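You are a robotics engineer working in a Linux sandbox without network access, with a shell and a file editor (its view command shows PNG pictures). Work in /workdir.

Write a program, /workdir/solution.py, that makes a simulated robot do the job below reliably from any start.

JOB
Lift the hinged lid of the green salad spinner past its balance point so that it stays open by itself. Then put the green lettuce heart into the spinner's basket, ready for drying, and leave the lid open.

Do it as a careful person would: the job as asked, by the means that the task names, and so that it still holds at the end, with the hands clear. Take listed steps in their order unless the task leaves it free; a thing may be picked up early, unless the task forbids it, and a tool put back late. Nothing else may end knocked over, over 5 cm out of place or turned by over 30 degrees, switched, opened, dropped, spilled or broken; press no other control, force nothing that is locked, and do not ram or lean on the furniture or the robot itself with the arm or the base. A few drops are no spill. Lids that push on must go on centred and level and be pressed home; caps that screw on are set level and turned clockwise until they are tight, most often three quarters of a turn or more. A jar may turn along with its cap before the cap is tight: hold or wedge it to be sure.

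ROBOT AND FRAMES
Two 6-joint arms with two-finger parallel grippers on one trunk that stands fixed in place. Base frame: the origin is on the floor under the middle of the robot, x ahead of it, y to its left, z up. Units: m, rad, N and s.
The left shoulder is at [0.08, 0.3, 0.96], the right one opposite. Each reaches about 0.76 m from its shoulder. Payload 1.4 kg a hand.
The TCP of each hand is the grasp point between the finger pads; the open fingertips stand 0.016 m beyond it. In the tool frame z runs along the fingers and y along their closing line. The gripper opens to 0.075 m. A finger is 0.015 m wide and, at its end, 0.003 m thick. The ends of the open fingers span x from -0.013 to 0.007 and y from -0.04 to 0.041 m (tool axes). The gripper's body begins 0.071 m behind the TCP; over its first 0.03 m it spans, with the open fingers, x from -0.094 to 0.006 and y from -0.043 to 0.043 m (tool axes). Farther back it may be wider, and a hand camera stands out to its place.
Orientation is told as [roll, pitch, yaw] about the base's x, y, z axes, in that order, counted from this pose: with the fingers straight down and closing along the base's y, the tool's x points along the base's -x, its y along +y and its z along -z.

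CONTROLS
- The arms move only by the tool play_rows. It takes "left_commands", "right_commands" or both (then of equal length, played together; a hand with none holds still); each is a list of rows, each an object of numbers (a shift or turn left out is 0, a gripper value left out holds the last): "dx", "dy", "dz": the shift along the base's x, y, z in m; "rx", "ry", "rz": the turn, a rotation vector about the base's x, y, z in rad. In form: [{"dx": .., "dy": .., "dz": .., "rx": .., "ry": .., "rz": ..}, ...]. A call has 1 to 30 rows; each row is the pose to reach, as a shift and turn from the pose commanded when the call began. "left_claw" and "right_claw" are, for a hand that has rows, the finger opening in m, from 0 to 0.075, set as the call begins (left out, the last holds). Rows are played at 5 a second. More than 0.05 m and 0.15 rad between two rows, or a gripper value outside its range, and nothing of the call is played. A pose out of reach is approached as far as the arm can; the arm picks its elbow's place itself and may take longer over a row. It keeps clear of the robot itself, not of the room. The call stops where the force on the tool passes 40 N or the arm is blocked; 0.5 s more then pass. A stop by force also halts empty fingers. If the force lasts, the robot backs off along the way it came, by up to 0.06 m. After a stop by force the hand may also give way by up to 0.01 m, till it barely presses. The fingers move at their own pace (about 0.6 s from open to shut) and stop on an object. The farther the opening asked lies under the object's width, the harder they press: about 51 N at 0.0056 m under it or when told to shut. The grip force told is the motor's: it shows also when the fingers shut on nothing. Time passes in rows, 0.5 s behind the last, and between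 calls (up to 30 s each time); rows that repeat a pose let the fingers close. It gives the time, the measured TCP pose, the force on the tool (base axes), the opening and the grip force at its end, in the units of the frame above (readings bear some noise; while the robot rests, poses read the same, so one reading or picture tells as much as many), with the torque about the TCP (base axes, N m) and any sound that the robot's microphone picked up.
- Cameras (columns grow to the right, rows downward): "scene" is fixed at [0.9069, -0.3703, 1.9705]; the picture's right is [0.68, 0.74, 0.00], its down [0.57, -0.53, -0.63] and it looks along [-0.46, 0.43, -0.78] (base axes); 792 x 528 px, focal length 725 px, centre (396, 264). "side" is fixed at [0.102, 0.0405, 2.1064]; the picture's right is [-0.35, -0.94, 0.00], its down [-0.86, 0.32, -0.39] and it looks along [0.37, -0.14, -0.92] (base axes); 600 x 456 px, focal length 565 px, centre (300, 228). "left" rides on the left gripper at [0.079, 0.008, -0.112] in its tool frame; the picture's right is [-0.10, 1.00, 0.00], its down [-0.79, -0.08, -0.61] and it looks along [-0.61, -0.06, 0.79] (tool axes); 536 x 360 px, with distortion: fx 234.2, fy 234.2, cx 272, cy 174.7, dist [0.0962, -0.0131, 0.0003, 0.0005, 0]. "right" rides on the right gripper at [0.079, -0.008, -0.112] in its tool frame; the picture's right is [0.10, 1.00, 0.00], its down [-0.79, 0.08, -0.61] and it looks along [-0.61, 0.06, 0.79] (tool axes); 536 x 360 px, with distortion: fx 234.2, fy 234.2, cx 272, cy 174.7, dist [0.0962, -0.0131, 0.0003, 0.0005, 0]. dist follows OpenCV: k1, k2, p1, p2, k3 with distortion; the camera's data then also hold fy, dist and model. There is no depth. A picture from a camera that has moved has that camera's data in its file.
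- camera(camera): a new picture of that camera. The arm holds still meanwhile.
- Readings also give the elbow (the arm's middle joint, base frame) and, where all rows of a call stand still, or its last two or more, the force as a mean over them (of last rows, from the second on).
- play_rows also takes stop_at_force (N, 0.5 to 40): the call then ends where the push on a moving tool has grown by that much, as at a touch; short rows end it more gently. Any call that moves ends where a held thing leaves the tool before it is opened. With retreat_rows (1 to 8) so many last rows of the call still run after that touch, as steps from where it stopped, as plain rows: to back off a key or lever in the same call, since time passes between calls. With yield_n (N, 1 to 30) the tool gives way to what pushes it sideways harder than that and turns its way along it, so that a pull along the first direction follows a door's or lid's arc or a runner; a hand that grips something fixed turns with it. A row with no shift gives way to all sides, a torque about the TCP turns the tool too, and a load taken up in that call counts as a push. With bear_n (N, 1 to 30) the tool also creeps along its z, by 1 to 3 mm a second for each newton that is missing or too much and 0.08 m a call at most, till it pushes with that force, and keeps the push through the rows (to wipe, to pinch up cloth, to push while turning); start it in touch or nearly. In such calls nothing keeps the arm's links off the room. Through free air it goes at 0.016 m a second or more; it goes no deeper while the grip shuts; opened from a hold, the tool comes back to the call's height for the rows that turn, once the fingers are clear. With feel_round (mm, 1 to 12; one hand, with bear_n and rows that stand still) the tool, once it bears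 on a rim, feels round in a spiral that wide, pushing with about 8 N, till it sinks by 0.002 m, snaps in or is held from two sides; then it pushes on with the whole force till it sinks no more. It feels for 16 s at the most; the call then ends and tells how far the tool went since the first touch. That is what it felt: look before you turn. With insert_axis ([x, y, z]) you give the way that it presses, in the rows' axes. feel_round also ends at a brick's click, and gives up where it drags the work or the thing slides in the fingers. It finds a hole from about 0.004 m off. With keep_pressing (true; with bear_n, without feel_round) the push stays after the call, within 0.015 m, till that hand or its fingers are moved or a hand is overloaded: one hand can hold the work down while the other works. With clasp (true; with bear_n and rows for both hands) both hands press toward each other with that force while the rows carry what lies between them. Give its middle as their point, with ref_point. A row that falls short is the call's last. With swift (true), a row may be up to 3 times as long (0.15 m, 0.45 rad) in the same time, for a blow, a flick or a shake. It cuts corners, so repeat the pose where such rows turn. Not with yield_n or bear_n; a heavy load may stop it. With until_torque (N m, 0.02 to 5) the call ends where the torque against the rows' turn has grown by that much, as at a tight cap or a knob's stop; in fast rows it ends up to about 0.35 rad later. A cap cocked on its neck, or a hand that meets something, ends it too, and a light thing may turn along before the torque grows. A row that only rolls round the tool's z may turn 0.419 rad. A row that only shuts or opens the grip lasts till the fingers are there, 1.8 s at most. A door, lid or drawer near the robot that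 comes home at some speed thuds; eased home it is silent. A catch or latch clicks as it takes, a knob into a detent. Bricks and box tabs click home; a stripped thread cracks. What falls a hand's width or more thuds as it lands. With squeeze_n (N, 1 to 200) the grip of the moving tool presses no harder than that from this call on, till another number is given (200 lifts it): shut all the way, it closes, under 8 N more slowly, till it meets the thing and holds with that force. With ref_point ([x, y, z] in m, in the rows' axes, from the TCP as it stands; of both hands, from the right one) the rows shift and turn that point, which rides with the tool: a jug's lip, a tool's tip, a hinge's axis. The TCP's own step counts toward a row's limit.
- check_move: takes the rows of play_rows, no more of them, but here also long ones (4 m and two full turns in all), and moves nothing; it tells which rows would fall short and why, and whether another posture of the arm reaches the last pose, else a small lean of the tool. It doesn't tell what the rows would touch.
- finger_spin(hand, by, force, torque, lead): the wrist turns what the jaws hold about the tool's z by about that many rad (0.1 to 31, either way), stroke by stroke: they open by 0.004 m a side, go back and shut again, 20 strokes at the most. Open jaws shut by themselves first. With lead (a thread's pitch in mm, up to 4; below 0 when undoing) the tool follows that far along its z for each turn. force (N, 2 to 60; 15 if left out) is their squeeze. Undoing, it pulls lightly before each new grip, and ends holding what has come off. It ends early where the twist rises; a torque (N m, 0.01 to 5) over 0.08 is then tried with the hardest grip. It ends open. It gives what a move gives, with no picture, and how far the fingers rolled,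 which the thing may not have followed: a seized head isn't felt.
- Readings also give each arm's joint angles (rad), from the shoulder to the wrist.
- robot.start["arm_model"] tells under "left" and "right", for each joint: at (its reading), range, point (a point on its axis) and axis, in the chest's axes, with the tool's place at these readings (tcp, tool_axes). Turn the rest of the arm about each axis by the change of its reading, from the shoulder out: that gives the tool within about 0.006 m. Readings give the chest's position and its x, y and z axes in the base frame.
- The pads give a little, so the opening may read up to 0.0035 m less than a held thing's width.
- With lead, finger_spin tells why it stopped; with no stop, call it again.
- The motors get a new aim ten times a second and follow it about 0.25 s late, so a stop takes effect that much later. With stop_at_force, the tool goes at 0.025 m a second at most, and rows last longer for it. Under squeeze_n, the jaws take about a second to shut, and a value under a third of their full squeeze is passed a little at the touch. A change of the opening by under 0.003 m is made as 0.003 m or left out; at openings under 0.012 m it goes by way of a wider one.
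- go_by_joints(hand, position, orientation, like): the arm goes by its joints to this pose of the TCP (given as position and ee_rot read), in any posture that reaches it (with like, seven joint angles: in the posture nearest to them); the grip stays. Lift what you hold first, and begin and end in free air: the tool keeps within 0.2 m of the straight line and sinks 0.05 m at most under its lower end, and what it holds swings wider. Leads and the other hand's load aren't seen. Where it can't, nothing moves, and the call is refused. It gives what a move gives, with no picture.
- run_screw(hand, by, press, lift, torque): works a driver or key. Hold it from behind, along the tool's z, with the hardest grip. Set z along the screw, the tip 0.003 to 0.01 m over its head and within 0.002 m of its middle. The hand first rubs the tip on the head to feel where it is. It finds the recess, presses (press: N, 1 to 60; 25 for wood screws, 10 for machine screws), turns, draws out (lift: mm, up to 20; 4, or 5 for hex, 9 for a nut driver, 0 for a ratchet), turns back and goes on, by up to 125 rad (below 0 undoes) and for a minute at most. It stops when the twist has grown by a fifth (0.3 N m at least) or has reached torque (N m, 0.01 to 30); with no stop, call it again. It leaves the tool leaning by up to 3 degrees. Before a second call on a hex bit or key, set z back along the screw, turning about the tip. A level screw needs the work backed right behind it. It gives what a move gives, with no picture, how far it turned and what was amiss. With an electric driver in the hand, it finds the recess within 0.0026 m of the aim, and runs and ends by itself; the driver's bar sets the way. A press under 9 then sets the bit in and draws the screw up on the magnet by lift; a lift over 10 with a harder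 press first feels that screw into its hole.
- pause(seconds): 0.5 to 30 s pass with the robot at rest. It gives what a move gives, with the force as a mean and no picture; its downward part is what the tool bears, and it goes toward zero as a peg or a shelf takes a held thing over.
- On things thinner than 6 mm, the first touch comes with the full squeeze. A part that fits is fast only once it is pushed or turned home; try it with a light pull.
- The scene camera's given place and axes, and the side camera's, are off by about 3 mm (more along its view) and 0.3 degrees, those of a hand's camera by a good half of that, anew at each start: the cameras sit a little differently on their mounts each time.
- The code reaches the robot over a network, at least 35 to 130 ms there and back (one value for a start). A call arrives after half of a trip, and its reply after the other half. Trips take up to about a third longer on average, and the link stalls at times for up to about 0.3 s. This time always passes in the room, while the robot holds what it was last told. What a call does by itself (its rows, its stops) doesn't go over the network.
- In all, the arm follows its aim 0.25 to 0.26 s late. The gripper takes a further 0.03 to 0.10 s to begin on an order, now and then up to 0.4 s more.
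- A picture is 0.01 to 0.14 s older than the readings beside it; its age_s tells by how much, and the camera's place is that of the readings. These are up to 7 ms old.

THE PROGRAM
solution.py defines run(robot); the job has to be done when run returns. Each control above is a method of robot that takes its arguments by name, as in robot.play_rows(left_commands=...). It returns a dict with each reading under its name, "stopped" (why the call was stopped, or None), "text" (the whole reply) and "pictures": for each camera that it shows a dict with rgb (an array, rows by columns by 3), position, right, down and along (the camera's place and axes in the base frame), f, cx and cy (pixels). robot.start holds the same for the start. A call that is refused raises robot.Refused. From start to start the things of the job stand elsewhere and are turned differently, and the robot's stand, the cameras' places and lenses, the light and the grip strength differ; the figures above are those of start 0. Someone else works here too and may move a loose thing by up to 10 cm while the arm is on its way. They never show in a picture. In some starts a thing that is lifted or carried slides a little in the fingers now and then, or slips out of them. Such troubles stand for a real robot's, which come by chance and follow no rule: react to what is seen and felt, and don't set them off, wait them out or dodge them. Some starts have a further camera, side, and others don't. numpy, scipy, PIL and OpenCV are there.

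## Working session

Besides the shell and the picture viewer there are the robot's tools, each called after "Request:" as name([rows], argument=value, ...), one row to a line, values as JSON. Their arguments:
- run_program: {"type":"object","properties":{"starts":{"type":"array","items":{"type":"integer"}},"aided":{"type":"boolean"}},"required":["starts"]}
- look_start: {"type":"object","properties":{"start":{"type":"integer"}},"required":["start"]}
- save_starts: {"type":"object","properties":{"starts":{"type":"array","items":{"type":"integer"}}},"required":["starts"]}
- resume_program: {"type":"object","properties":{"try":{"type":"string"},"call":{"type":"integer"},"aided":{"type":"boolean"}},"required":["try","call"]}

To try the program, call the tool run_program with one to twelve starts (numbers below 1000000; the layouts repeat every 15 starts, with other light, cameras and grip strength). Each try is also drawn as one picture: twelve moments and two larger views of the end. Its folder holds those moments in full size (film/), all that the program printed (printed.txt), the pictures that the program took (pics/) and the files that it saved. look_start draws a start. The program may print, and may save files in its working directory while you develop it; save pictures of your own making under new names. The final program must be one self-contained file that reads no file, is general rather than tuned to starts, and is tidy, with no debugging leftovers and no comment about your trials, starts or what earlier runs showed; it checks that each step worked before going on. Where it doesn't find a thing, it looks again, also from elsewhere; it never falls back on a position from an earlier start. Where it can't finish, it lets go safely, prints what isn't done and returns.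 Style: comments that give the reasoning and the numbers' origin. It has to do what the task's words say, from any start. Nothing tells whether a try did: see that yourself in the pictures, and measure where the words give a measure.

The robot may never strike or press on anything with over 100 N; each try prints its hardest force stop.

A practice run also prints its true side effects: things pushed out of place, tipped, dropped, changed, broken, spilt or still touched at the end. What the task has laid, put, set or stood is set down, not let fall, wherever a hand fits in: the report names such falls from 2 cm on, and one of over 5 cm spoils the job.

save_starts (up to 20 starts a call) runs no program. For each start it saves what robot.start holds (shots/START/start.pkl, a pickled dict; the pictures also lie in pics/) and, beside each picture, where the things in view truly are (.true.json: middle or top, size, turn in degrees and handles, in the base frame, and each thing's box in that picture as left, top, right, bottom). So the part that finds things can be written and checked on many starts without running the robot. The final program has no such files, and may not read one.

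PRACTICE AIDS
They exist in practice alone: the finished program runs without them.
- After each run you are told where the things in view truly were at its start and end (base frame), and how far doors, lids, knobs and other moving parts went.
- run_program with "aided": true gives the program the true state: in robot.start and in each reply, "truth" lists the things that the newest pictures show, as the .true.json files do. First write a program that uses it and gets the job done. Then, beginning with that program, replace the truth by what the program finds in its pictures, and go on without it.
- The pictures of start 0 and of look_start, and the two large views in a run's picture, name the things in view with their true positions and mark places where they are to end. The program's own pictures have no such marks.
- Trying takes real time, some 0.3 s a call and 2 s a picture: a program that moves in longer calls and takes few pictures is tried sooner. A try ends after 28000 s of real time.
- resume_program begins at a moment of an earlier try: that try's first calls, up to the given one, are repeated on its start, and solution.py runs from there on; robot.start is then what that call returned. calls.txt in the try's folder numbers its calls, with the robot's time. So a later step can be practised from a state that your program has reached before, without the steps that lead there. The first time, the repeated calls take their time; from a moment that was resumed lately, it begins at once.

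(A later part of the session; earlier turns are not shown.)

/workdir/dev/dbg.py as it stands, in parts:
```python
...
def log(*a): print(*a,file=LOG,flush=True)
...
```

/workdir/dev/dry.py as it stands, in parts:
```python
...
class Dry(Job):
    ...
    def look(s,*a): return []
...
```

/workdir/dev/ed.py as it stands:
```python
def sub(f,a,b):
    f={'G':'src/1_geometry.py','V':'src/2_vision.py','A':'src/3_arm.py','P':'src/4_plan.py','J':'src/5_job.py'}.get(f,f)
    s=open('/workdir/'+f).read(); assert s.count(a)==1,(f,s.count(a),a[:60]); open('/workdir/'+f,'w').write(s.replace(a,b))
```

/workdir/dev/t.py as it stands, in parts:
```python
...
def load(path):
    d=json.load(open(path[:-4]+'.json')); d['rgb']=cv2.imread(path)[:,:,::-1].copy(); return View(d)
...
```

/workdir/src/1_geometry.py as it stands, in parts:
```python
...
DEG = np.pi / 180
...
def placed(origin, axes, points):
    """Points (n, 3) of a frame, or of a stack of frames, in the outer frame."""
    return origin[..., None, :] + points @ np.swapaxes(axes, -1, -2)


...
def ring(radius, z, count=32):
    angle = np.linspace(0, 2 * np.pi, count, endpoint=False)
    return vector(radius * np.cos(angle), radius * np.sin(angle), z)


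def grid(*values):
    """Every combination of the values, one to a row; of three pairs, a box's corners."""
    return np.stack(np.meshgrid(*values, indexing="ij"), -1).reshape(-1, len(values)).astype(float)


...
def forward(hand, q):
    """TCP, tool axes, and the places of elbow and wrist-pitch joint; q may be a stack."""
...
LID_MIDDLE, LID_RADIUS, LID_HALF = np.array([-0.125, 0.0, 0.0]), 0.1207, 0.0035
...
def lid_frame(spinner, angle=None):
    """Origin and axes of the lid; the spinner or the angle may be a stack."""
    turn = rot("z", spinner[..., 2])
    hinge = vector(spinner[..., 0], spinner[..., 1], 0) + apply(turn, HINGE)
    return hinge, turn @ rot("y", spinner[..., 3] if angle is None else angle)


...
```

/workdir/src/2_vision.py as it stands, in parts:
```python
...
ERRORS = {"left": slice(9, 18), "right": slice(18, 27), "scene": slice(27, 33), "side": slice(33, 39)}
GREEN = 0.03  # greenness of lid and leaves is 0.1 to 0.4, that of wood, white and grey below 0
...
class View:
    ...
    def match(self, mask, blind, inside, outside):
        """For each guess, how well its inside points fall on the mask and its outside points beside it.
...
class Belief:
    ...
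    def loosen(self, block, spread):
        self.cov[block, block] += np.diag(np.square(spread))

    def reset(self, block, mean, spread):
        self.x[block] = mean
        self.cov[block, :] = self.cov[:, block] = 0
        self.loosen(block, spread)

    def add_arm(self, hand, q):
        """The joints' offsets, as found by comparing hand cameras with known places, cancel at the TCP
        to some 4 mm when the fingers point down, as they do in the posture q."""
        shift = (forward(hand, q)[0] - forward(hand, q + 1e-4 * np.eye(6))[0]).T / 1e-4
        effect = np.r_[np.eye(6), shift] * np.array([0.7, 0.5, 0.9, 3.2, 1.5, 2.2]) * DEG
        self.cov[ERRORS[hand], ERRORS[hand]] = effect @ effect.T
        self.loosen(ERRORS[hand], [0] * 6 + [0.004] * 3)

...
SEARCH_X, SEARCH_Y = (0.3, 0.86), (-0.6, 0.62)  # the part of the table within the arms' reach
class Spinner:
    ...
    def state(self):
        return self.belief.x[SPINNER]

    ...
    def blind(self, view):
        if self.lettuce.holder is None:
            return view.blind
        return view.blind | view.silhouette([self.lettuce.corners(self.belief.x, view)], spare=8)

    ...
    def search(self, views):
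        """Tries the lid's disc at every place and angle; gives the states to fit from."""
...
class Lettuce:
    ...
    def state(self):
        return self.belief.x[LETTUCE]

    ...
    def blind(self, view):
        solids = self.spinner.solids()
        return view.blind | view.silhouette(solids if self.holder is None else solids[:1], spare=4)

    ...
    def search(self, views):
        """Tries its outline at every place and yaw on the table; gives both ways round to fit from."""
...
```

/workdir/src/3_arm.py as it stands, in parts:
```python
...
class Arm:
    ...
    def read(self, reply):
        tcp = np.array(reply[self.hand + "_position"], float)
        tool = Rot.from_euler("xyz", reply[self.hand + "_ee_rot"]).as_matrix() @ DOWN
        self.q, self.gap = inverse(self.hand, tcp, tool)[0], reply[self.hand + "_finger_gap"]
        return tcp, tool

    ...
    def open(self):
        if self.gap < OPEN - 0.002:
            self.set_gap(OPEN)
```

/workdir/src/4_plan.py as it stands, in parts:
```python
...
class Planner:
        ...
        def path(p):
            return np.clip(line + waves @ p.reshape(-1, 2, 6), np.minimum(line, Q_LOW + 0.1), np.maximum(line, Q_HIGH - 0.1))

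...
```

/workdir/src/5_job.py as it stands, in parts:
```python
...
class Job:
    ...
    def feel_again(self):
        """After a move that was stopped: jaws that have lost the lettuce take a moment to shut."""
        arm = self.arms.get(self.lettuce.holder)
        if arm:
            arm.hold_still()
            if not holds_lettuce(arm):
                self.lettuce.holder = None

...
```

```bash
cd /workdir; cat src/3_arm.py; sed -n '/def outline/,/^# ---.*filter/p' src/2_vision.py
```

```text
# ---------------------------------------------------------------- moving
class Setback(Exception):
    """A step did not work. The job is taken up again from what can be seen then."""


# The longest step (m, rad) from one row to the next; rows are 0.2 s apart.
BRISK, CARRYING, SLOW = (0.035, 0.13), (0.02, 0.08), (0.008, 0.04)


class Arm:
    """Works in read joints; the belief turns true poses into them and back."""

    def __init__(self, robot, hand, belief):
        self.robot, self.hand, self.belief = robot, hand, belief
        tcp, tool = self.read(robot.start)
        place, axes = camera_pose(robot.start["pictures"][hand])
        self.mount = (place - tcp) @ tool, tool.T @ axes
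        self.lead = np.zeros(6)  # how far the command has got ahead of the joints since the start
        belief.add_arm(hand, self.q)

    def read(self, reply):
        tcp = np.array(reply[self.hand + "_position"], float)
        tool = Rot.from_euler("xyz", reply[self.hand + "_ee_rot"]).as_matrix() @ DOWN
        self.q, self.gap = inverse(self.hand, tcp, tool)[0], reply[self.hand + "_finger_gap"]
        return tcp, tool

    def read_camera(self, picture):
        """A picture comes without readings, but its camera's place tells them."""
        place, axes = camera_pose(picture)
        tool = axes @ self.mount[1].T
        self.q = inverse(self.hand, place - tool @ self.mount[0], tool)[0]

    def pose(self):
        return true_pose(self.hand, self.q, self.belief.x)

    def joints(self, tcp, tool):
        """Joints for true poses, and their margin (rad) to the nearest limit or to a stretched arm."""
        error = self.belief.x[ERRORS[self.hand]]
        q, bend = inverse(self.hand, tcp - error[6:], tool)
        q = q - error[:6]
        return q, np.minimum(np.minimum(q - Q_LOW, Q_HIGH - q).min(-1), (bend - 0.25) / 2)

    def leaning(self, tcp, tool):
        """Joints that reach this point with the tool leaning outward no more than the wrist needs."""
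        turn, leans = rot("z", bearing(self.hand, tcp)), np.arange(0, 60, 2) * DEG
        q, margin = self.joints(tcp, turn @ rot("y", -leans) @ turn.T @ tool)
        return np.clip(q[np.argmax(np.minimum(margin, 0.05) - 0.05 * leans)], Q_LOW, Q_HIGH)

    def spheres(self, q, gap):
        error = self.belief.x[ERRORS[self.hand]]
        centres, radii = body(self.hand, q + error[:6], gap)
        return centres + error[6:], radii

    def play(self, postures, claw=None, **options):
        """Plays one row for each posture. The rows count from the pose read, not from the pose
        commanded, so that the arm's sag, which lies between the two, is made up for by itself.

        Gives the number of rows played: a call ends early at a row that is out of reach."""
        if claw is not None:
            options[self.hand + "_claw"] = claw
        before = self.q
        here, tool = forward(self.hand, before)[:2]
        tcps, tools = forward(self.hand, np.array(postures))[:2]
        steps = np.c_[tcps - here, Rot.from_matrix(tools @ tool.T).as_rotvec()]
        rows = [dict(zip(("dx", "dy", "dz", "rx", "ry", "rz"), step)) for step in steps.tolist()]
        try:
            reply = self.robot.play_rows(**{self.hand + "_commands": rows}, **options)
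        except self.robot.Refused as why:
            raise Setback(f"a move of the {self.hand} arm was refused: {why}")
        self.read(reply)
        self.belief.arm_moved(self.hand, length(self.q - before))
        if reply["stopped"]:
            raise Setback(f"the {self.hand} arm was stopped: {reply['stopped']}")
        if "out of reach" in reply["text"]:
            return length(np.array(postures) - self.q).argmin() + 1
        self.lead = self.lead + postures[-1] - self.q
        return len(postures)

    def follow(self, postures, pace, calls=6):
        """Goes through these postures, evenly in the joints from one to the next."""
        corners = np.r_[[self.q], postures]
        fine = np.linspace(corners[:-1], corners[1:], 40, endpoint=False, axis=1).reshape(-1, 6)
        fine = np.r_[fine, corners[-1:]]
        tcps, tools = forward(self.hand, fine)[:2]
        turns = Rot.from_matrix(tools[1:] @ np.swapaxes(tools[:-1], 1, 2)).magnitude()
        rows = np.r_[0, np.cumsum(np.maximum(length(np.diff(tcps, axis=0)) / pace[0], turns / pace[1]) + 1e-9)]
        at = np.linspace(0, rows[-1], int(rows[-1]) + 2)[1:]
        way = np.stack([np.interp(at, rows, joint) for joint in fine.T], 1)
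        played = self.play(way[:30])  # a call takes no more rows
        # Rows that fell short at the very end are a joint's limit, and trying again wouldn't help.
        if len(way) > (30 if played == 30 else played + 2):
            if calls == 1:
                raise Setback(f"the {self.hand} arm doesn't get along its way")
            self.follow(way[played:], pace, calls - 1)

    def trace(self, tcps, tools, pace=SLOW, within=None):
        """Goes through true poses. Friction leaves the tool up to 0.01 m short of the last one, so
        it is aimed at again until it is within the distance asked. Where aiming again gains nothing,
        the tool touches something, and more of it would only wind up the soft joints."""
        postures, margins = self.joints(np.reshape(tcps, (-1, 3)), np.reshape(tools, (-1, 3, 3)))
        if margins.min() < -0.02:
            raise Setback(f"the {self.hand} arm can't reach a pose it needs")
        postures = np.clip(postures, Q_LOW, Q_HIGH)
        self.follow(postures, pace)
        before = self.q + 1
        for _ in range(0 if within is None else 3):
            goal, now, then = forward(self.hand, np.array([postures[-1], self.q, before]))[0]
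            if length(goal - now) < within or length(now - then) < 0.2 * length(goal - now):
                break
            before = self.q
            self.follow(postures[-1:], SLOW)

    def shift(self, by, pace=SLOW):
        """Moves straight by this much."""
        tcp, tool = self.pose()
        self.follow([self.leaning(tcp + share * by, tool) for share in (0.25, 0.5, 0.75, 1)], pace)

    def back_off(self, distance, pace=SLOW):
        self.shift(-distance * self.pose()[1][:, 2], pace)

    def relax(self, lead):
        """Takes back the lead that the command has gained by pushing. Otherwise the wound-up joints
        would go on pushing while the hand draws back."""
        self.follow([self.q + lead - self.lead], SLOW)

    def hold_still(self):
        self.play([self.q] * 5)

    def grip(self, force):
        """Under a force limit the jaws take a second or two to shut."""
        self.play([self.q] * 10, claw=0.0, squeeze_n=force)

    def set_gap(self, gap):
        self.play([self.q] * 4, claw=gap)

    def open(self):
        if self.gap < OPEN - 0.002:
            self.set_gap(OPEN)
    def outline(self, corners, *parts):
        """Samples, 4 px apart, on the outline of convex parts (lists of corners' indices).

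        Gives for each part the weights that mix the corners into its samples, and their outward
        normals. Samples that lie within another part are left out."""
        pixels = self.project(corners).astype(np.float32)
        hulls = [part[cv2.convexHull(pixels[part], returnPoints=False)[:, 0]] for part in parts]
        result = []
        for hull in hulls:
            following = np.roll(hull, -1)
            sides = pixels[following] - pixels[hull]
            spans = np.minimum(length(sides), 300) + 1e-6
            along = np.arange(2, spans.sum() - 1e-3, 4.0)
            side = np.searchsorted(np.cumsum(spans), along)
            rest = ((np.cumsum(spans)[side] - along) / spans[side])[:, None]
            mix = np.eye(len(corners))[hull[side]] * rest + np.eye(len(corners))[following[side]] * (1 - rest)
            normals = sides[side][:, ::-1] * (1, -1) / (length(sides[side])[:, None] + 1e-9)
            keep = np.array([all(cv2.pointPolygonTest(pixels[other], tuple(at), True) < -1.5
                                 for other in hulls if other is not hull) for at in mix @ pixels], bool)
            keep &= self.depth(mix @ corners) > 0.02
            result.append((mix[keep], normals[keep]))
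        return result

    def edges(self, kind, pixels, normals, reach, tolerance, blind):
        """How far along each normal the nearest edge of that kind lies; NaN where there is none."""
        steps = np.arange(-reach - 2.5, reach + 2.6, 0.5)
        line = pixels[:, None] + normals[:, None] * steps[:, None]
        level = sample(self.levels[kind], line)
        drop = level[:, 3:-7] - level[:, 7:-3]  # over 2 px, outward
        green, hidden = sample(self.green, line), sample(blind, line)
        inside, outside = green[:, :-10], green[:, 10:]
        if kind in ("paint", "leaf"):  # from green to anything else; a shaded edge shows its colour farther in
            good = np.fmax(inside, sample(self.green, line[:, :-10] - tolerance * normals[:, None])) > GREEN
            if kind == "leaf":
                good |= (level[:, :-10] > -78) & (drop > 10)
            good &= (outside < GREEN) & (drop > 4)
        elif kind == "white":          # from the white basket to something at least a tenth darker
            good = (np.abs(inside + 0.04) < 0.08) & (drop > 0.1)
        else:                          # between two shades of green
            drop = np.abs(drop)
            good = (inside > GREEN) & (outside > GREEN) & (drop > 0.06)
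        good &= (hidden[:, 5:-5] == 0) & (drop >= np.roll(drop, 1, 1)) & (drop >= np.roll(drop, -1, 1))
        nearest = np.where(good, np.abs(steps[5:-5]), np.inf).argmin(1)
        return np.where(good.any(1), steps[5:-5][nearest], np.nan)

    def match(self, mask, blind, inside, outside):
        """For each guess, how well its inside points fall on the mask and its outside points beside it.

        1 is perfect; what is hidden counts neither for nor against."""
        votes = np.where(blind > 0, np.nan, mask).astype(np.float32)
        on, beside = (np.concatenate([sample(votes, self.project(points[i:i + 20000]))
                                      for i in range(0, len(points), 20000)]) for points in (inside, outside))
        return np.nan_to_num(2 * on - 1).mean(1) - np.nan_to_num(beside).mean(1)


# ---------------------------------------------------------------- the filter
```

```bash
cd /workdir; cat src/4_plan.py
```

```text
# ---------------------------------------------------------------- planning
def lack(value, wanted, scale):
    """The cost of having less than is wanted, at the worst point of a path: 1 for a lack of one scale."""
    return (np.maximum(wanted - value.reshape(len(value), -1).min(1), 0) / scale) ** 2


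def minimise(cost, bounds, count=400, rounds=20):
    """Differential evolution. The cost takes a stack of guesses; gives the best and its cost."""
    random = np.random.default_rng(0)
    low, high = np.array(bounds, float).T
    guesses = random.uniform(low, high, (4 * count, len(low)))
    costs = cost(guesses)
    for _ in range(rounds):
        best = np.argsort(costs)[:count // 5]
        guesses, costs = guesses[best], costs[best]
        a, b, c = (guesses[random.integers(n, size=count)] for n in (len(best) // 3, len(best), len(best)))
        young = np.clip(a + random.uniform(0.2, 0.9, (count, 1)) * (b - c), low, high)
        guesses, costs = np.r_[guesses, young], np.r_[costs, cost(young)]
    return guesses[costs.argmin()], costs.min()


def refine(cost, start):
    """Goes downhill from a guess."""
    def with_slope(p):
        costs = cost(np.r_[[p], p + 1e-3 * np.eye(len(p))])
        return costs[0], (costs[1:] - costs[0]) / 1e-3

    return optimize.minimize(with_slope, start, jac=True, method="BFGS", options={"maxiter": 40}).x


def narrowed(bounds, near):
    """Bounds for mending a plan rather than making a new one."""
    low, high = np.array(bounds, float).T
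    return np.c_[np.maximum(low, near - 0.06 * (high - low)), np.minimum(high, near + 0.06 * (high - low))]


def way_out(hand, tcp, tool, back, up, lean):
    """Poses (n, k) that leave n poses by k steps back along the fingers and up. Higher up the wrist
    can't bend so far down, so the tool leans outward by the angles given."""
    turn = rot("z", bearing(hand, tcp))[:, None]
    tcps = tcp[:, None] - back[..., None] * tool[:, None, :, 2] + vector(0, 0, up)
    return tcps, turn @ rot("y", -lean) @ np.swapaxes(turn, -1, -2) @ tool[:, None]


# The handle is held at this lid angle while the other hand goes under the lid; the opening, 0.08 m
# high there, takes the shut fingers with 0.025 m to spare above them.
HANDOVER, HEADROOM = 32 * DEG, 9 * DEG
LID_AIM = 98 * DEG  # the balance point is near 88 degrees, but the hinge's friction holds the lid there
# The lettuce is gripped a little towards its stem. At its middle it leaves each finger only 0.004 m;
# much farther out, its weight swings it round in so light a grip.
GRIP_AT = -0.012

Plan = namedtuple("Plan", "cost arm values")


class Planner:
    """Chooses poses by the belief as it stands. A plan is a few numbers from which the poses follow,
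    so that they move along with every later correction of the belief."""
    PLACING = [(5 * DEG, 70 * DEG), (-45 * DEG, 45 * DEG), (-115 * DEG, 115 * DEG),  # tilt, side, roll
               (-0.04, 0.04), (-0.04, 0.04), (0.001, 0.045),  # the lettuce's x and y in the basket, its drop
               (0.015, 0.05), (0, 40 * DEG)]                  # the way out: back, lean
    PICKING = [(-0.02, 0.0), (-35 * DEG, 70 * DEG), (-45 * DEG, 45 * DEG),   # along its axis, pitch, roll
               (0, 30 * DEG)]                                                # lean on the way out

    def __init__(self, arms, spinner, lettuce):
        self.arms, self.spinner, self.lettuce = arms, spinner, lettuce

    def other(self, arm):
        return next(other for other in self.arms.values() if other is not arm)

    def to_spinner(self, points):
        """Distance from the spinner without its lid, taken as solid."""
        state = self.spinner.state
        solid = signed_distance(length(points[..., :2] - state[:2]) - BOWL_RADIUS, points[..., 2] - BOWL_TOP)
        return np.minimum(solid, to_wall(points, state))

    def free_room(self, arm, q):
        """How far an arm and its load stay from each obstacle (last axis), for moves through the air."""
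        centres, radii = arm.spheres(q, OPEN)
        other, room = self.other(arm), []
        if self.lettuce.holder == arm.hand:
            tcp, tool = true_pose(arm.hand, q, arm.belief.x)
            core = placed(tcp, tool, placed(*self.lettuce.in_tool(arm.belief.x), CORE))
            centres, radii = np.concatenate([centres, core], -2), np.r_[radii, CORE_RADII]
            room.append(self.to_spinner(tcp - (0, 0, 0.04)) - 0.02)  # where it gets to if it swings down
        distances = [signed_distance(SEARCH_X[0] - centres[..., 0], centres[..., 2] - CLUTTER),
                     to_spheres(centres, *other.spheres(other.q, other.gap))]
        if self.spinner.known:
            distances += [self.to_spinner(centres), to_lid(centres, self.spinner.state)]
        else:  # it could be anywhere on the table
            distances.append(signed_distance(SEARCH_X[0] + 0.1 - centres[..., 0], centres[..., 2] - BOWL_TOP - 0.04))
        return vector(*room, *((distance - radii).min(-1) for distance in distances))

    def fall_risk(self, arm, q):
        """The cost of carrying the lettuce along paths. It rolls about as far as it falls, so it is to
        stay low till it is near the basket, and well within the table, whose edge lies 0.23 m before
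        the spinner's axis."""
        tcp, tool = true_pose(arm.hand, q, arm.belief.x)
        middle = tcp + apply(tool, self.lettuce.in_tool(arm.belief.x)[0])
        offset, fall = middle[..., :2] - self.spinner.state[:2], middle[..., 2] - TABLE - LYING
        outside = np.clip(length(offset) / BOWL_RADIUS, 0, 1) ** 2
        risk = (fall / 0.15) ** 2 * (0.5 + outside + (np.maximum(-0.08 - offset[..., 0], 0) / 0.05) ** 2)
        steps = length(np.diff(middle, axis=1)) / 0.05 + length(np.diff(q, axis=1))
        return ((risk[:, 1:] + risk[:, :-1]) / 2 * steps).sum(1)

    def route(self, arm, goal):
        """Postures that lead to the goal: the straight line in the joints, bent by a half and a whole
        sine wave where it would come within 0.04 m of something. Only its ends may lie closer."""
        share = np.linspace(0, 1, 17)[:, None]
        line, waves = arm.q + share * (goal - arm.q), np.sin(np.pi * share * (1, 2))
        first, last = self.free_room(arm, line[[0, -1]])
        wanted = np.minimum(np.minimum(first + 0.15 * share, last + 0.15 * (1 - share)), 0.04)

        def path(p):
            return np.clip(line + waves @ p.reshape(-1, 2, 6), np.minimum(line, Q_LOW + 0.1), np.maximum(line, Q_HIGH - 0.1))

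        def cost(p):
            q = path(p)
            tight = np.maximum(wanted - self.free_room(arm, q), 0) / 0.006
            total = (tight ** 2).sum((1, 2)) + 16 * (np.diff(q, axis=1) ** 2).sum((1, 2))
            return total + (self.fall_risk(arm, q) if self.lettuce.holder == arm.hand else 0)

        if self.lettuce.holder != arm.hand and (self.free_room(arm, line) > wanted - 0.002).all():
            return [goal]
        way = path(refine(cost, minimise(cost, [(-0.7, 0.7)] * 6 + [(0, 0)] * 6, count=60, rounds=6)[0]))[0]
        if (self.free_room(arm, way) < wanted - 0.025).any():
            raise Setback(f"the {arm.hand} arm finds no free way")
        return way[1:]

    def viewpoint(self, arm, target, steep=40 * DEG):
        """A posture from which the hand camera sees the target from 0.3 m and this steeply from above.
        The picture's free part lies 15 degrees from the fingers' direction, and far to both sides."""
        def posture(p):
            tool = tool_axes(bearing(arm.hand, target), p[:, 0], p[:, 2], p[:, 1])
            sight = apply(tool @ rot("x", p[:, 3]), rot("y", -15 * DEG)[:, 2])
            return *arm.joints(target - p[:, 4:] * sight - apply(tool, arm.mount[0]), tool), sight

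        def cost(p):
            q, margin, sight = posture(p)
            return (lack(margin, 0.12, 0.02) + lack(self.free_room(arm, q), 0.06, 0.01)
                    + lack(-np.arcsin(sight[:, 2]), steep, 10 * DEG) + ((p[:, 4] - 0.3) / 0.06) ** 2
                    + p[:, 1] ** 2 * 4 + p[:, 2] ** 2 / 4 + p[:, 3] ** 2 * 4)

        bounds = [(0, 90 * DEG), (-40 * DEG, 40 * DEG), (-110 * DEG, 110 * DEG), (-35 * DEG, 35 * DEG), (0.2, 0.55)]
        return np.clip(posture(minimise(cost, bounds, count=200)[0][None])[0][0], Q_LOW + 0.03, Q_HIGH - 0.03)

    # The lid
    def lifting_poses(self, p, angles):
        """The handle is pinched by its ends. The jaws then close along the hinge, so the handle can
        turn between them, and the tool's tilt (p: with the lid shut, at the handover) is free."""
        state = self.spinner.state
        hinge, axes = lid_frame(state, angles)
        tools = tool_axes(state[2], p[..., :1] + (p[..., 1:] - p[..., :1]) * angles / HANDOVER)
        return np.broadcast_to(hinge + apply(axes, HANDLE + (0.002, 0, 0.003)), tools.shape[:-1]), tools

    def plan_lifting(self, arm):
        angles = np.array([0, 0, 0.5, 1, 1]) * HANDOVER
        back = np.array([0.06, 0, 0, 0, 0.07])[:, None]

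        def cost(p):
            tcps, tools = self.lifting_poses(p, angles)
            q, margin = arm.joints(tcps - back * tools[..., 2], tools)
            centres, radii = arm.spheres(q, 2 * HANDLE_HALF[1])
            return (lack(margin, 0.15, 0.05) + lack(to_lid(centres, self.spinner.state, angles) - radii, 0.007, 0.003)
                    + lack(self.to_spinner(centres) - radii, 0.012, 0.005) + (p[:, 1] - p[:, 0] - HANDOVER / 2) ** 2)

        values, value = minimise(cost, [(65 * DEG, 90 * DEG), (75 * DEG, 115 * DEG)], count=100, rounds=8)
        return Plan(value, arm, values)

    def pushing_poses(self, p, angles):
        """The shut fingertips bear on the lid's underside. p: their place on it (two numbers) and the
        tool's heading and tilt, first at the handover and then with the lid open, and its roll."""
        share = ((angles - HANDOVER) / (LID_AIM - HANDOVER)).clip(0, 1)[:, None]
        now = p[..., None, :4] * (1 - share) + p[..., None, 4:8] * share
        tools = tool_axes(now[..., 2], now[..., 3], p[..., 8:])
        hinge, axes = lid_frame(self.spinner.state, angles)
        # The tips make a face of 0.02 by 0.006 m, of which the corner nearest to the lid touches.
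        corner = np.abs((axes[:, None, :, 2] @ tools)[..., 0, :2]) @ (0.01, 0.003)
        touch = hinge + apply(axes, LID_MIDDLE + vector(now[..., 0], now[..., 1], -LID_HALF - corner))
        return touch - apply(tools, (-0.003, 0, FINGERTIP)), tools

    def plan_pushing(self, arm, lifter=None, first=HANDOVER):
        """first is the lid's angle while the hand goes under it; lifter, the spheres of what holds it."""
        lids = np.r_[first, first, np.linspace(first, LID_AIM, 5), LID_AIM]
        angles = lids - np.r_[HEADROOM, HEADROOM, np.zeros(6)]
        back = np.r_[0.08, np.zeros(6), 0.06][:, None]

        def cost(p):
            tcps, tools = self.pushing_poses(p, angles)
            q, margin = arm.joints(tcps - back * tools[..., 2], tools)
            centres, radii = arm.spheres(q, 0.0)
            to_the_lid = to_lid(centres, self.spinner.state, lids) - radii
            spot = p[:, :8].reshape(-1, 2, 4)[..., :2]
            total = (lack(margin, 0.15, 0.04) + lack(self.to_spinner(centres) - radii, 0.025, 0.008)
                     + lack(to_the_lid[:, :2], 0.02, 0.005) + lack(to_the_lid[:, 2:, BEHIND_TIPS], 0.014, 0.005)
                     + lack(to_the_lid[:, 2:, 4:8], 0.005, 0.003) + lack(LID_RADIUS - length(spot), 0.035, 0.008)
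                     # Far from the hinge and near the middle line the least force shoves the loose spinner.
                     + lack(-spot[..., 0], 0.05, 0.04) + (spot[..., 1] ** 2).sum(1) / 0.1 ** 2
                     + 0.2 * (length(np.diff(q, axis=1)) ** 2).sum(1))
            if lifter is not None:
                total += lack(to_spheres(centres[:, :3], *lifter) - radii, 0.04, 0.01)
            return total

        heading = bearing(arm.hand, self.spinner.state)
        end = [(-0.09, 0.03), (-0.09, 0.09), (heading - 0.9, heading + 0.9), (60 * DEG, 135 * DEG)]
        values, value = minimise(cost, end + end + [(-100 * DEG, 100 * DEG)], count=250)
        return Plan(value, arm, values)

    def plan_opening(self):
        """Plans for the lifting and the pushing hand, with the arms shared out in the better way."""
        options = []
        for arm in self.arms.values():
            lift = self.plan_lifting(arm)
            q = arm.joints(*self.lifting_poses(lift.values, np.array([HANDOVER])))[0][0]
            options.append((lift, self.plan_pushing(self.other(arm), arm.spheres(q, OPEN))))
        return min(options, key=lambda plans: plans[0].cost + plans[1].cost)

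    # The lettuce
    def placing_poses(self, arm, p, middle, axis):
        """From the pose that sets the lettuce down, out to the one over the basket.
        middle and axis are the lettuce's in tool axes."""
        state = self.spinner.state
        tool = tool_axes(bearing(arm.hand, state), p[:, 0], p[:, 2], p[:, 1])
        touching = (CORE_RADII - CORE[:, 0] * apply(tool, axis)[:, 2:]).max(1) - CORE_RADII.max() + LYING
        tcp = vector(state[0] + p[:, 3], state[1] + p[:, 4], FLOOR + touching + p[:, 5]) - apply(tool, middle)
        back, up = p[:, 6:7] * np.array([0, 0.5, 1, 1, 1, 1]), np.array([0, 0, 0, 0.035, 0.075, 0.125])
        return way_out(arm.hand, tcp, tool, back, up, p[:, 7:] * (back / 2 + up) / 0.15)

    def placing_faults(self, arm, p, middle, axis):
        """The margin of the joints, the room round the hand and round the lettuce, and how far the
        lettuce's middle sinks when it is let go."""
        state = self.spinner.state
        tcps, tools = self.placing_poses(arm, p, middle, axis)
        q, margin = arm.joints(tcps, tools)
        centres, radii = arm.spheres(q, OPEN)
        # A fingertip that meets the floor does no harm, so the floor counts as 0.012 m lower.
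        over_floor = np.where(length(centres[..., :2] - state[:2]) < BOWL_RADIUS, centres[..., 2] - FLOOR + 0.012, 1)
        room = np.minimum(np.minimum(to_wall(centres, state), to_lid(centres, state)), over_floor) - radii
        core = placed(tcps, tools, (middle[..., None, :] + CORE[:, :1] * axis[..., None, :])[..., None, :, :])
        sinks = (tcps[:, 0] + apply(tools[:, 0], middle))[:, 2] - FLOOR - LYING
        return margin, room, np.minimum(to_wall(core, state), to_lid(core, state)) - CORE_RADII, sinks

    def placing_cost(self, *plan):
        margin, hand_room, lettuce_room, sinks = self.placing_faults(*plan)
        return (lack(margin, 0.1, 0.03) + lack(hand_room, 0.016, 0.005) + lack(lettuce_room, 0.009, 0.005)
                + (sinks / 0.012) ** 2)

    def placing_bounds(self):
        """The hand fits with its camera to the left, to the right or below: each is tried for itself."""
        return [self.PLACING[:2] + [(low * DEG, high * DEG)] + self.PLACING[3:]
                for low, high in ((-115, -40), (-40, 40), (40, 115))]

    def plan_placing(self, arm, middle, axis, near=None):
        ranges = self.placing_bounds() if near is None else [narrowed(self.PLACING, near.values)]
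        found = [minimise(lambda p: self.placing_cost(arm, p, middle, axis), bounds, count=300) for bounds in ranges]
        values, value = min(found, key=lambda result: result[1])
        return Plan(value, arm, values)

    @staticmethod
    def grasp(p):
        """TCP and tool axes in the lettuce's frame. p[4] turns the camera to the stem (0) or away (pi).
        A rolled hand grips less deeply, or its lower finger would meet the table."""
        tool = rot("x", p[:, 2]) @ tool_axes(p[:, 4], p[:, 1])
        return vector(p[:, 0], 0, 0) - (0.002 + 0.01 * np.abs(p[:, 2:3])) * tool[..., 2], tool

    def in_grasp(self, p):
        """The lettuce's middle and axis in tool axes."""
        tcp, tool = self.grasp(p)
        return -apply(np.swapaxes(tool, 1, 2), tcp), tool[:, 0]

    def picking_poses(self, arm, p, lying=None):
        """From the grip out to the pose for the first close look."""
        middle, axes = self.lettuce.frame(self.lettuce.state * (1, 1, 1, 1, 0) if lying is None else lying)
        tcp, tool = self.grasp(p)
        back = np.array([0, 0.025, 0.055, 0.11])
        return way_out(arm.hand, middle + apply(axes, tcp), axes @ tool, back, 0 * back, p[:, 3:4] * back / 0.11)

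    def picking_cost(self, arm, p, lying=None):
        tcps, tools = self.picking_poses(arm, p, lying)
        q, margin = arm.joints(tcps, tools)
        centres, radii = arm.spheres(q, OPEN)
        frame = self.lettuce.frame(self.lettuce.state if lying is None else lying)
        core = placed(*frame, CORE)[..., None, None, :, :]
        to_lettuce = (length(centres[..., BEHIND_FINGERS, None, :] - core) - CORE_RADII).min(-1) - radii[BEHIND_FINGERS]
        to_spinner = np.minimum(self.to_spinner(centres), to_lid(centres, self.spinner.state)) - radii
        height = centres[..., 2] - radii
        # Other things lie on the table, though hardly within 0.1 m of the lettuce.
        afar = (length(centres[..., :2] - frame[0][..., None, None, :2]) > 0.1) & (centres[..., 0] > SEARCH_X[0])
        return (lack(margin, 0.1, 0.03) + lack(height[..., BEHIND_FINGERS][..., :-4], TABLE + 0.012, 0.003)
                + lack(height[..., :BEHIND_FINGERS.start], TABLE + 0.01, 0.004) + lack(to_spinner, 0.02, 0.006)
                + lack(to_lettuce, 0.012, 0.005) + lack(np.where(afar, height, 2), CLUTTER, 0.025)
                + ((p[:, 0] - GRIP_AT) / 0.006) ** 2 + (p[:, 2] / (20 * DEG)) ** 2)

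    def possible_grips(self):
        """The arms and flips with which the lettuce can be taken at all, the easiest first."""
        plans = []
        for arm in self.arms.values():
            for flip in (0, np.pi):
                values, value = minimise(lambda p: self.picking_cost(arm, p), self.PICKING + [(flip, flip)], 100, 12)
                plans.append(Plan(value, arm, values))
        plans = sorted((plan for plan in plans if plan.cost < 40), key=lambda plan: plan.cost)
        if not plans:
            raise Setback("no hand can get at the lettuce")
        return plans

    def plan_picking(self, grips):
        """The grip is chosen together with the way into the basket: the hand is nearly as big as
        the basket, and only some grips let the lettuce down to its floor."""
        best = None
        for least, arm, grip in grips:
            def cost(p):
                return self.picking_cost(arm, p) + self.placing_cost(arm, p[:, 5:], *self.in_grasp(p))

            for bounds in self.placing_bounds() if best is None or least < best.cost else []:
                values, value = minimise(cost, self.PICKING + [(grip[4], grip[4])] + bounds, 300, 25)
                if best is None or value < best.cost:
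                    best = Plan(value, arm, values)
        return best

    def plan_turning(self, grips, clutter):
        """A grip and a bare place where the lettuce can be laid so that it can be taken well there:
        from a slant, with the camera on the stem's side, which lets the leafy end go ahead into
        the basket. Values: the grip (5), x, y and yaw of the place, and the second grip (5)."""
        good = np.array([[GRIP_AT, 40 * DEG, 0, 0, 0]])
        middle, axis = self.in_grasp(good)
        last = min((self.plan_placing(arm, middle[0], axis[0]) for arm in self.arms.values()), key=lambda plan: plan.cost)
        here, best = self.lettuce.state, None
        for _, arm, grip in grips[:2]:
            def cost(p):
                there = vector(p[:, 5], p[:, 6], TABLE + LYING, p[:, 7], 0)
                core = placed(*self.lettuce.frame(there), CORE)
                return (self.picking_cost(arm, p) + self.picking_cost(arm, p, there)
                        + self.picking_cost(last.arm, p[:, 8:], there) + clutter(core).max(1) * 10
                        + lack(self.to_spinner(core) - CORE_RADII, 0.035, 0.008)
                        + (length(there[:, :2] - here[:2]) / 0.15) ** 2)

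            place = [(max(here[0] - 0.3, SEARCH_X[0] + 0.12), here[0] + 0.05), (here[1] - 0.25, here[1] + 0.25)]
            second = [(GRIP_AT, GRIP_AT), (36 * DEG, 50 * DEG)] + self.PICKING[2:] + [(0, 0)]
            for turn in ((-np.pi, 0), (0, np.pi)):
                bounds = self.PICKING + [(grip[4], grip[4])] + place + [here[3] + np.array(turn)] + second
                values, value = minimise(cost, bounds, 300, 25)
                if best is None or value + last.cost < best.cost:
                    best = Plan(value + last.cost, arm, values)
        return best
```

```bash
cd /workdir; ls runs | tr '\n' ' '; ls runs/013_start32 runs/013_start32/pics | head -60; ls shots | tr '\n' ' '; cat runs/013_start32/printed.txt | tail -20
```

```text
002_start1 003_start5 004_start5 005_start1 005_start3 005_start5 006_start3 007_start0 007_start3 007_start5 008_start0 009_start0 009_start3 009_start5 010_start0 011_start0 012_start0 012_start1 012_start11 012_start12 012_start4 012_start6 013_start22 013_start23 013_start24 013_start25 013_start28 013_start29 013_start32 013_start35 013_start36 013_start37 013_start42 013_start44 014_start48 014_start49 014_start50 014_start51 014_start52 014_start53 014_start54 014_start56 015_start48 016_start63 016_start66 016_start71 017_start60 017_start62 017_start64 017_start67 017_start72 017_start73 runs/013_start32:
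calls.txt
film
film.png
fits
log.txt
pics
printed.txt
rec.pkl
solution.py

runs/013_start32/pics:
000_left.json
000_left.png
000_right.json
000_right.png
000_scene.json
000_scene.png
000_side.json
000_side.png
003_scene.json
003_scene.png
004_side.json
004_side.png
007_left.json
007_left.png
011_right.json
011_right.png
013_right.json
013_right.png
016_right.json
016_right.png
027_left.json
027_left.png
031_left.json
031_left.png
041_left.json
041_left.png
042_scene.json
042_scene.png
043_side.json
043_side.png
045_left.json
045_left.png
046_scene.json
046_scene.png
047_side.json
047_side.png
052_scene.json
052_scene.png
053_side.json
053_side.png
054_scene.json
054_scene.png
055_side.json
055_side.png
057_left.json
057_left.png
060_left.json
060_left.png
0 1 10 11 12 13 14 15 16 17 18 19 2 3 4 5 6 7 8 9 Setback: the left arm was stopped: stopped in row 16 (left hand): the held thing left the tool; the commanded pose is now the measured one.
Setback: the lettuce isn't between the fingers.
Setback: the lettuce heart is nowhere to be seen.
Setback: the lettuce heart is nowhere to be seen.
Setback: the lettuce heart is nowhere to be seen.
Setback: the lettuce heart is nowhere to be seen.
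The lid stands open.
Not done: the lettuce isn't seen in the basket.
```

```bash
cd /workdir; cat > dev/moved.py <<'E'
import glob,re,cv2,numpy as np,pickle
def cen(im):
    b,g,r=cv2.split(cv2.GaussianBlur(im.astype(np.float32),(0,0),.8)); m=((g-np.maximum(r,b))/(g+20)>.03)&((g-b)/(g+20)>.4)
    n,l,s,c=cv2.connectedComponentsWithStats(cv2.morphologyEx(m.astype(np.uint8),cv2.MORPH_OPEN,np.ones((5,5),np.uint8)))
    return [(c[i].round().astype(int).tolist(),int(s[i,4])) for i in range(1,n) if s[i,4]>250]
for d in sorted(glob.glob('runs/01[2-7]*')):
    try:
        t=open(d+'/log.txt').read(); m=re.search(r"lettuce \[\('scene', (\d+)\)",t); R=pickle.load(open(d+'/rec.pkl','rb'))['rec']
        print(d[5:],cen(cv2.imread(d+'/pics/000_scene.png')),cen(cv2.imdecode(R[int(m[1])]['png'],1)[:,:,::-1]))
    except Exception as e: print(d,e)
E
python3 dev/moved.py
```

```text
012_start0 [([451, 330], 10933), ([389, 453], 2135), ([494, 442], 255)] [([518, 320], 1165), ([578, 319], 322), ([483, 406], 644), ([374, 445], 1697)]
012_start1 [([472, 345], 14315), ([431, 461], 2415), ([492, 461], 1020)] [([587, 306], 3494), ([531, 309], 1124), ([436, 466], 1834), ([479, 468], 413)]
012_start11 [([333, 355], 5317), ([481, 363], 2026), ([233, 425], 796), ([346, 492], 1814)] [([481, 363], 2002), ([243, 438], 1268), ([367, 456], 1853)]
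012_start12 [([374, 332], 9221), ([376, 425], 2208), ([494, 449], 1674)] [([358, 323], 12475), ([387, 428], 1644), ([494, 449], 1655)]
012_start4 [([372, 262], 4197), ([267, 351], 1167), ([381, 350], 854)] [([318, 208], 7098), ([267, 351], 1165), ([374, 352], 645)]
012_start6 [([454, 275], 860), ([378, 306], 590), ([446, 310], 323), ([521, 348], 1277)] [([525, 222], 7974), ([525, 344], 434)]
013_start22 [([334, 324], 9570), ([347, 413], 1484), ([445, 447], 1736)] [([320, 344], 8138), ([363, 411], 885), ([445, 447], 1736)]
013_start23 [([360, 266], 3305), ([383, 358], 450), ([252, 374], 1179)] [([309, 213], 7301), ([372, 358], 727), ([252, 374], 1181)]
013_start24 [([301, 376], 12144), ([500, 419], 2249), ([327, 495], 2072)] [([213, 407], 1387), ([500, 419], 2243), ([331, 447], 2808), ([337, 506], 394)]
013_start25 [([455, 359], 14792), ([411, 471], 4390)] [([581, 278], 504), ([562, 312], 698), ([514, 336], 1712), ([406, 465], 4202)]
013_start28 [([348, 290], 5894), ([352, 375], 1202), ([291, 447], 1811)] [([273, 246], 4665), ([358, 374], 1212), ([291, 447], 1811)]
013_start29 [([320, 371], 9275), ([223, 422], 348), ([479, 460], 2193), ([333, 497], 2635)] [([316, 393], 17280), ([479, 460], 2194), ([348, 495], 1651)]
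013_start32 [([308, 344], 10289), ([351, 389], 271), ([320, 452], 2210), ([204, 439], 1265)] [([245, 252], 14589), ([383, 329], 556), ([204, 449], 2167), ([306, 459], 1586)]
013_start35 [([348, 298], 8331), ([355, 390], 1543), ([390, 465], 1938)] [([252, 260], 339), ([369, 390], 1033), ([390, 465], 1943)]
013_start36 [([299, 392], 15897), ([483, 478], 2439), ([314, 508], 2801)] [([229, 388], 9712), ([483, 478], 2450), ([355, 507], 1412), ([269, 521], 325)]
013_start37 [([332, 308], 7479), ([341, 395], 1633), ([323, 469], 2152)] [([221, 239], 446), ([255, 288], 268), ([320, 299], 263), ([345, 395], 1494), ([323, 469], 2165)]
013_start42 [([420, 376], 14612), ([581, 434], 1864), ([467, 474], 1255), ([409, 480], 523)] [([487, 349], 13658), ([361, 430], 2347), ([581, 434], 1864), ([468, 474], 1019), ([409, 482], 347)]
013_start44 [([436, 227], 2717), ([441, 295], 984)] [([487, 186], 4133), ([452, 295], 551)]
014_start48 [([335, 258], 5657), ([355, 357], 1208), ([415, 451], 2043)] [([242, 241], 4848), ([366, 360], 693), ([415, 451], 2041)]
014_start49 [([340, 267], 7129), ([354, 361], 1237), ([271, 433], 1952)] [([249, 239], 5969), ([361, 362], 986), ([271, 433], 1977)]
014_start50 [([416, 330], 9926), ([541, 334], 1914), ([373, 452], 2340)] [([540, 299], 401), ([548, 344], 1119), ([465, 389], 576), ([361, 447], 1821)]
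014_start51 [([351, 247], 3374), ([354, 309], 633), ([330, 350], 768)] [([304, 194], 4374), ([354, 310], 648), ([328, 349], 592)]
014_start52 [([423, 341], 10612), ([434, 440], 1711), ([555, 441], 1709)] [([439, 338], 14351), ([439, 440], 1400), ([555, 441], 1719)]
014_start53 [([348, 279], 5500), ([354, 375], 1115), ([334, 471], 2039)] [([257, 264], 1241), ([359, 376], 872), ([334, 472], 2045)]
014_start54 [([464, 340], 15189), ([427, 466], 3259)] [([502, 280], 1571), ([595, 300], 997), ([534, 384], 724), ([419, 464], 2787)]
014_start56 [([288, 373], 9934), ([303, 496], 3001), ([466, 488], 2300)] [([202, 367], 3494), ([266, 373], 334), ([313, 499], 2395), ([466, 487], 2264)]
runs/015_start48 [Errno 2] No such file or directory: 'runs/015_start48/log.txt'
016_start63 [([456, 361], 15098), ([402, 463], 4326)] [([456, 361], 15080), ([402, 463], 4315)]
016_start66 [([292, 326], 9778), ([312, 445], 2220), ([444, 469], 2511)] [([292, 325], 9494), ([312, 445], 2219), ([444, 469], 2517)]
016_start71 [([336, 358], 10762), ([467, 358], 1246), ([351, 455], 1821)] [([336, 358], 10695), ([467, 358], 1238), ([351, 455], 1822)]
017_start60 [([471, 364], 12651), ([478, 471], 3712)] [([581, 300], 10084), ([396, 339], 372), ([480, 438], 521)]
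017_start62 [([344, 362], 12353), ([473, 433], 2301), ([367, 466], 1737)] [([286, 412], 2495), ([437, 426], 4515), ([372, 477], 328)]
017_start64 [([469, 367], 11506), ([406, 451], 3685), ([629, 435], 1620), ([512, 481], 858), ([468, 492], 510)] [([543, 341], 11689), ([404, 446], 3643), ([629, 435], 1626), ([511, 479], 735), ([468, 493], 360)]
017_start67 [([341, 281], 6998), ([352, 375], 1366), ([284, 441], 1990)] [([250, 245], 4780), ([345, 271], 258), ([355, 378], 1129), ([283, 441], 2011)]
017_start72 [([377, 311], 7434), ([233, 421], 2261), ([380, 435], 1804)] [([311, 227], 14778), ([448, 306], 500), ([233, 421], 2259), ([357, 437], 944)]
017_start73 [([343, 292], 7373), ([351, 370], 1091), ([290, 449], 1748)] [([263, 244], 5307), ([352, 370], 984), ([290, 449], 1757)]
```

```bash
cd /workdir; cat dev/r.py; cat > /tmp/e1.py <<'E'
import sys; sys.path.insert(0,'dev')
from ed import sub
sub('G','''raises it a little by the handle, the other goes under it and pushes it over. The lettuce is then
taken by its slim stem half and set down on the basket's floor.''','''raises it a little by the handle, the other goes under it and pushes it over. The lettuce is then
taken lightly near its middle, turned on the table first if need be, and set down in the basket.''')
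sub('V','''    def add_arm(self, hand, q):
        """The joints' offsets, as found by comparing hand cameras with known places, cancel at the TCP
        to some 4 mm when the fingers point down, as they do in the posture q."""
        shift = (forward(hand, q)[0] - forward(hand, q + 1e-4 * np.eye(6))[0]).T / 1e-4
        effect = np.r_[np.eye(6), shift] * np.array([0.7, 0.5, 0.9, 3.2, 1.5, 2.2]) * DEG
        self.cov[ERRORS[hand], ERRORS[hand]] = effect @ effect.T
        self.loosen(ERRORS[hand], [0] * 6 + [0.004] * 3)
''','''    def doubt_arm(self, hand, q):
        """Makes an arm's error as uncertain as it is before any look. The joints' offsets make up the
        2 to 6 degrees at the hand, but cancel at the TCP to some 4 mm when the fingers point down, as
        they do in the posture q."""
        block = ERRORS[hand]
        shift = (forward(hand, q)[0] - forward(hand, q + 1e-4 * np.eye(6))[0]).T / 1e-4
        effect = np.r_[np.eye(6), shift] * np.array([0.7, 0.5, 0.9, 3.2, 1.5, 2.2]) * DEG
        self.reset(block, self.x[block], [0] * 6 + [0.004] * 3)
        self.cov[block, block] += effect @ effect.T
''')
sub('A','''        self.lead = np.zeros(6)  # how far the command has got ahead of the joints since the start
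        belief.add_arm(hand, self.q)
''','''        self.first_posture = self.q
        self.lead = np.zeros(6)  # how far the command has got ahead of the joints since then
''')
sub('J','''        """Does what is still to be done."""
        self.feel_again()
''','''        """Does what is still to be done. A thing that was moved may have been taken for an error of the
        arm that looked at it, so what is known of those errors counts as in doubt again."""
        for arm in self.arms.values():
            self.belief.doubt_arm(arm.hand, arm.first_posture)
        self.feel_again()
''')
sub('V','''        """Tries the lid's disc at every place and angle; gives the states to fit from."""
        yaw, angle = self.state[2:]
        guesses = grid(np.arange(*SEARCH_X, 0.015), np.arange(*SEARCH_Y, 0.015), yaw, np.arange(0, 101, 10) * DEG)
        inside = placed(*lid_frame(guesses), np.r_[ring(0.105, 0, 16), ring(0.055, 0, 6)] + LID_MIDDLE)
        outside = placed(*lid_frame(guesses), ring(0.14, 0, 16) + LID_MIDDLE)
        score = sum(view.match(view.green > GREEN, self.blind(view), inside, outside) for view in views)
        # A single view leaves some doubt about the angle: the one expected gets the benefit.
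        best = guesses[np.argmax(score - 0.15 * np.minimum(np.abs(guesses[:, 3] - angle), 0.5))]
        if score.max() < 0.4:
            return []
        return [(best, (0.012, 0.012, 6 * DEG, 6 * DEG if best[3] else 0.3 * DEG))]
''','''        """Tries the lid's disc at every place and angle; gives the states to fit from. The disc tells
        little about the yaw, so there is one for the yaw expected and, if the lid is up, one to each side."""
        (yaw, angle), starts = self.state[2:], []
        for yaw in yaw + np.array([0, -15, 15] if angle > 10 * DEG else [0]) * DEG:
            guesses = grid(np.arange(*SEARCH_X, 0.015), np.arange(*SEARCH_Y, 0.015), yaw, np.arange(0, 101, 10) * DEG)
            inside = placed(*lid_frame(guesses), np.r_[ring(0.105, 0, 16), ring(0.055, 0, 6)] + LID_MIDDLE)
            outside = placed(*lid_frame(guesses), ring(0.14, 0, 16) + LID_MIDDLE)
            score = sum(view.match(view.green > GREEN, self.blind(view), inside, outside) for view in views)
            # A single view leaves some doubt about the angle: the one expected gets the benefit.
            best = guesses[np.argmax(score - 0.15 * np.minimum(np.abs(guesses[:, 3] - angle), 0.5))]
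            if score.max() > 0.4:
                starts.append((best, (0.012, 0.012, 6 * DEG, 6 * DEG if best[3] else 0.3 * DEG)))
        return starts
''')
E
python3 /tmp/e1.py; grep -n add_arm -r src dev/*.py; grep -n "find_spinner" -A3 runs/017_start6[24]/log.txt | grep fit | cut -c1-200
```

```text
# offline replay helpers: R(run) gives records; mk(run,i) a View with belief
import sys,pickle,glob,types,numpy as np,cv2
src=''.join(open(f).read() for f in sorted(glob.glob('/workdir/src/[1-5]_*.py')))
exec(compile(src,'sol','exec'),globals())
np.set_printoptions(precision=3,suppress=True,linewidth=200)
_c={}
def R(run):
    if run not in _c: _c[run]=pickle.load(open(f'/workdir/runs/{run}/rec.pkl','rb'))
    return _c[run]
def mk(run,i):
    D=R(run); r=D['rec'][i]; b=Belief(); b.x,b.cov=r['x'].copy(),r['cov'].copy(); arms={}
    for h in BASE:
        a=Arm.__new__(Arm); a.hand,a.belief,a.mount=h,b,D['mount'][h]; a.q,a.gap=r['q'][h]; arms[h]=a
    sp=Spinner(b); sp.known=True; le=Lettuce(b,sp); le.holder,le.gripped_at=r['holder'],r['at']
    rgb=cv2.imdecode(r['png'],1); v=View(r['name'],dict(r['picture'],rgb=rgb),arms,b.x); v.rgb=rgb
    return types.SimpleNamespace(b=b,sp=sp,le=le,v=v,arms=arms,pl=Planner(arms,sp,le))
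def overlay(thing,view,xs,scale=1,gain=1):
    im=cv2.resize(np.clip(view.rgb[:,:,::-1]*float(gain),0,255).astype(np.uint8),None,fx=scale,fy=scale,interpolation=cv2.INTER_CUBIC)
    for x,col in zip(xs,((255,255,0),(255,0,255))):
        view.aim(x); c=thing.corners(x,view)
        for kind,mix,nr in thing.contours(view,c,x):
            for u in (view.project(mix@c)+.5)*scale-.5: cv2.circle(im,(int(u[0]*8),int(u[1]*8)),8,col,-1,cv2.LINE_AA,3)
    return im
dev/sol_012.py:370:    def add_arm(self, hand, q):
dev/sol_012.py:637:        belief.add_arm(hand, self.q)
runs/017_start62/log.txt-5-  fit 1 salad s [('scene', 0)] sup [0.82] sur 1 [556.2  -2.1   0.4  -0. ] d [ 1.2 12.9  0.4 -0. ] 
runs/017_start62/log.txt-6-  fit 2 salad s [('scene', 0)] sup [0.82] sur 0 [556.2  -2.1   0.3  -0. ] d [ 0.   0.   0.3 -0. ] 
runs/017_start62/log.txt-21-  fit 5 salad s [('scene', 3)] sup [0.38] sur 0 [600.5  -0.1 -12.   29.4] d [ 0.5 -0.1 -0.5 -0.6] 
runs/017_start62/log.txt-23-  fit 6 salad s [('left', 4)] sup [0.39] sur 2 [593.6 -46.1 -11.3   3.8] d [-6.4 -1.1  0.1 -6.2]  hand [ 3.8  1.1 -0.9] off [ 0.1  0.   0.1  0.5  0.7 -0.5]
runs/017_start62/log.txt-37-  fit 8 salad s [('scene', 10)] sup [0.69] sur 2 [554.2  -1.6  -8.8   0. ] d [14.2 -1.6  2.6  0. ] 
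runs/017_start62/log.txt-38-  fit 9 salad s [('scene', 10)] sup [0.81] sur 0 [554.2  -1.6   0.5   0. ] d [ 0.1 -0.   0.5 -0. ] 
runs/017_start62/log.txt-106-  fit 25 salad s [('scene', 26)] sup [0.59] sur 2 [540.8  -1.2  -0.3  98.8] d [15.8 -1.2  2.4 -1.2] 
runs/017_start62/log.txt-108-  fit 26 lettuce [('scene', 27)] sup [0.74] sur 0 [609.1 189.2 930.9  -7.7  -0.1] d [-0.9 -0.8 -0.1 -7.7 -0.1] 
runs/017_start64/log.txt-5-  fit 1 salad s [('scene', 0)] sup [0.62] sur 2 [541.    1.3  -0.7  -0. ] d [16.   1.3 -0.7 -0. ] 
runs/017_start64/log.txt-6-  fit 2 salad s [('scene', 0)] sup [0.62] sur 0 [541.6   1.1  -0.7  -0. ] d [ 0.7 -0.2  1.3 -0. ] 
runs/017_start64/log.txt-67-  fit 18 salad s [('scene', 16)] sup [0.73] sur 3 [541.3   3.   -1.4  99.1] d [ 16.3 -12.   -0.   -0.9] 
runs/017_start64/log.txt-69-  fit 19 lettuce [('scene', 17)] sup [0.48] sur 2 [699.1 218.5 930.8 133.2  -0.3] d [ 9.1 -1.5 -0.2 13.2 -0.3] 
runs/017_start64/log.txt-100-  fit 30 salad s [('right', 26)] sup [0.39] sur 3 [744.9  54.   16.5  79.7] d [-5.1 -6.   4.5 -0.3]  hand [-2.8 -0.5 -3.8] off [ 0.2  0.1  0.2  0.7  0.3 -2. ]
runs/017_start64/log.txt-112-  fit 31 salad s [('right', 33)] sup [0.53] sur 1 [733.2  54.5  15.5  79.7] d [-1.8 -5.5  3.4 -0.3]  hand [-2.4  1.2 -4.1] off [ 0.2  0.1  0.2  0.4  0.4 -2. ]
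runs/017_start64/log.txt-141-  fit 40 salad s [('left', 38)] sup [0.24] sur 5 [550.  -42.3   6.2  97.5] d [10.   2.7 -9.3  7.5]  hand [-2.2 -1.3  1. ] off [-0.2 -0.1  0.8  0.5  1.   1.1]
runs/017_start64/log.txt-158-  fit 45 salad s [('left', 44)] sup [0.28] sur 2 [547.1 -51.4   3.9 101.4] d [ 7.1  8.6 -6.   1.4]  hand [-2.3 -3.1  0.8] off [-0.2 -0.1  0.8  1.   0.5  1. ]
runs/017_start64/log.txt-180-  fit 51 salad s [('scene', 50)] sup [0.68] sur 3 [548.4  10.5  -8.  101. ] d [ 8.4 10.5 -7.5  1. ] 
```

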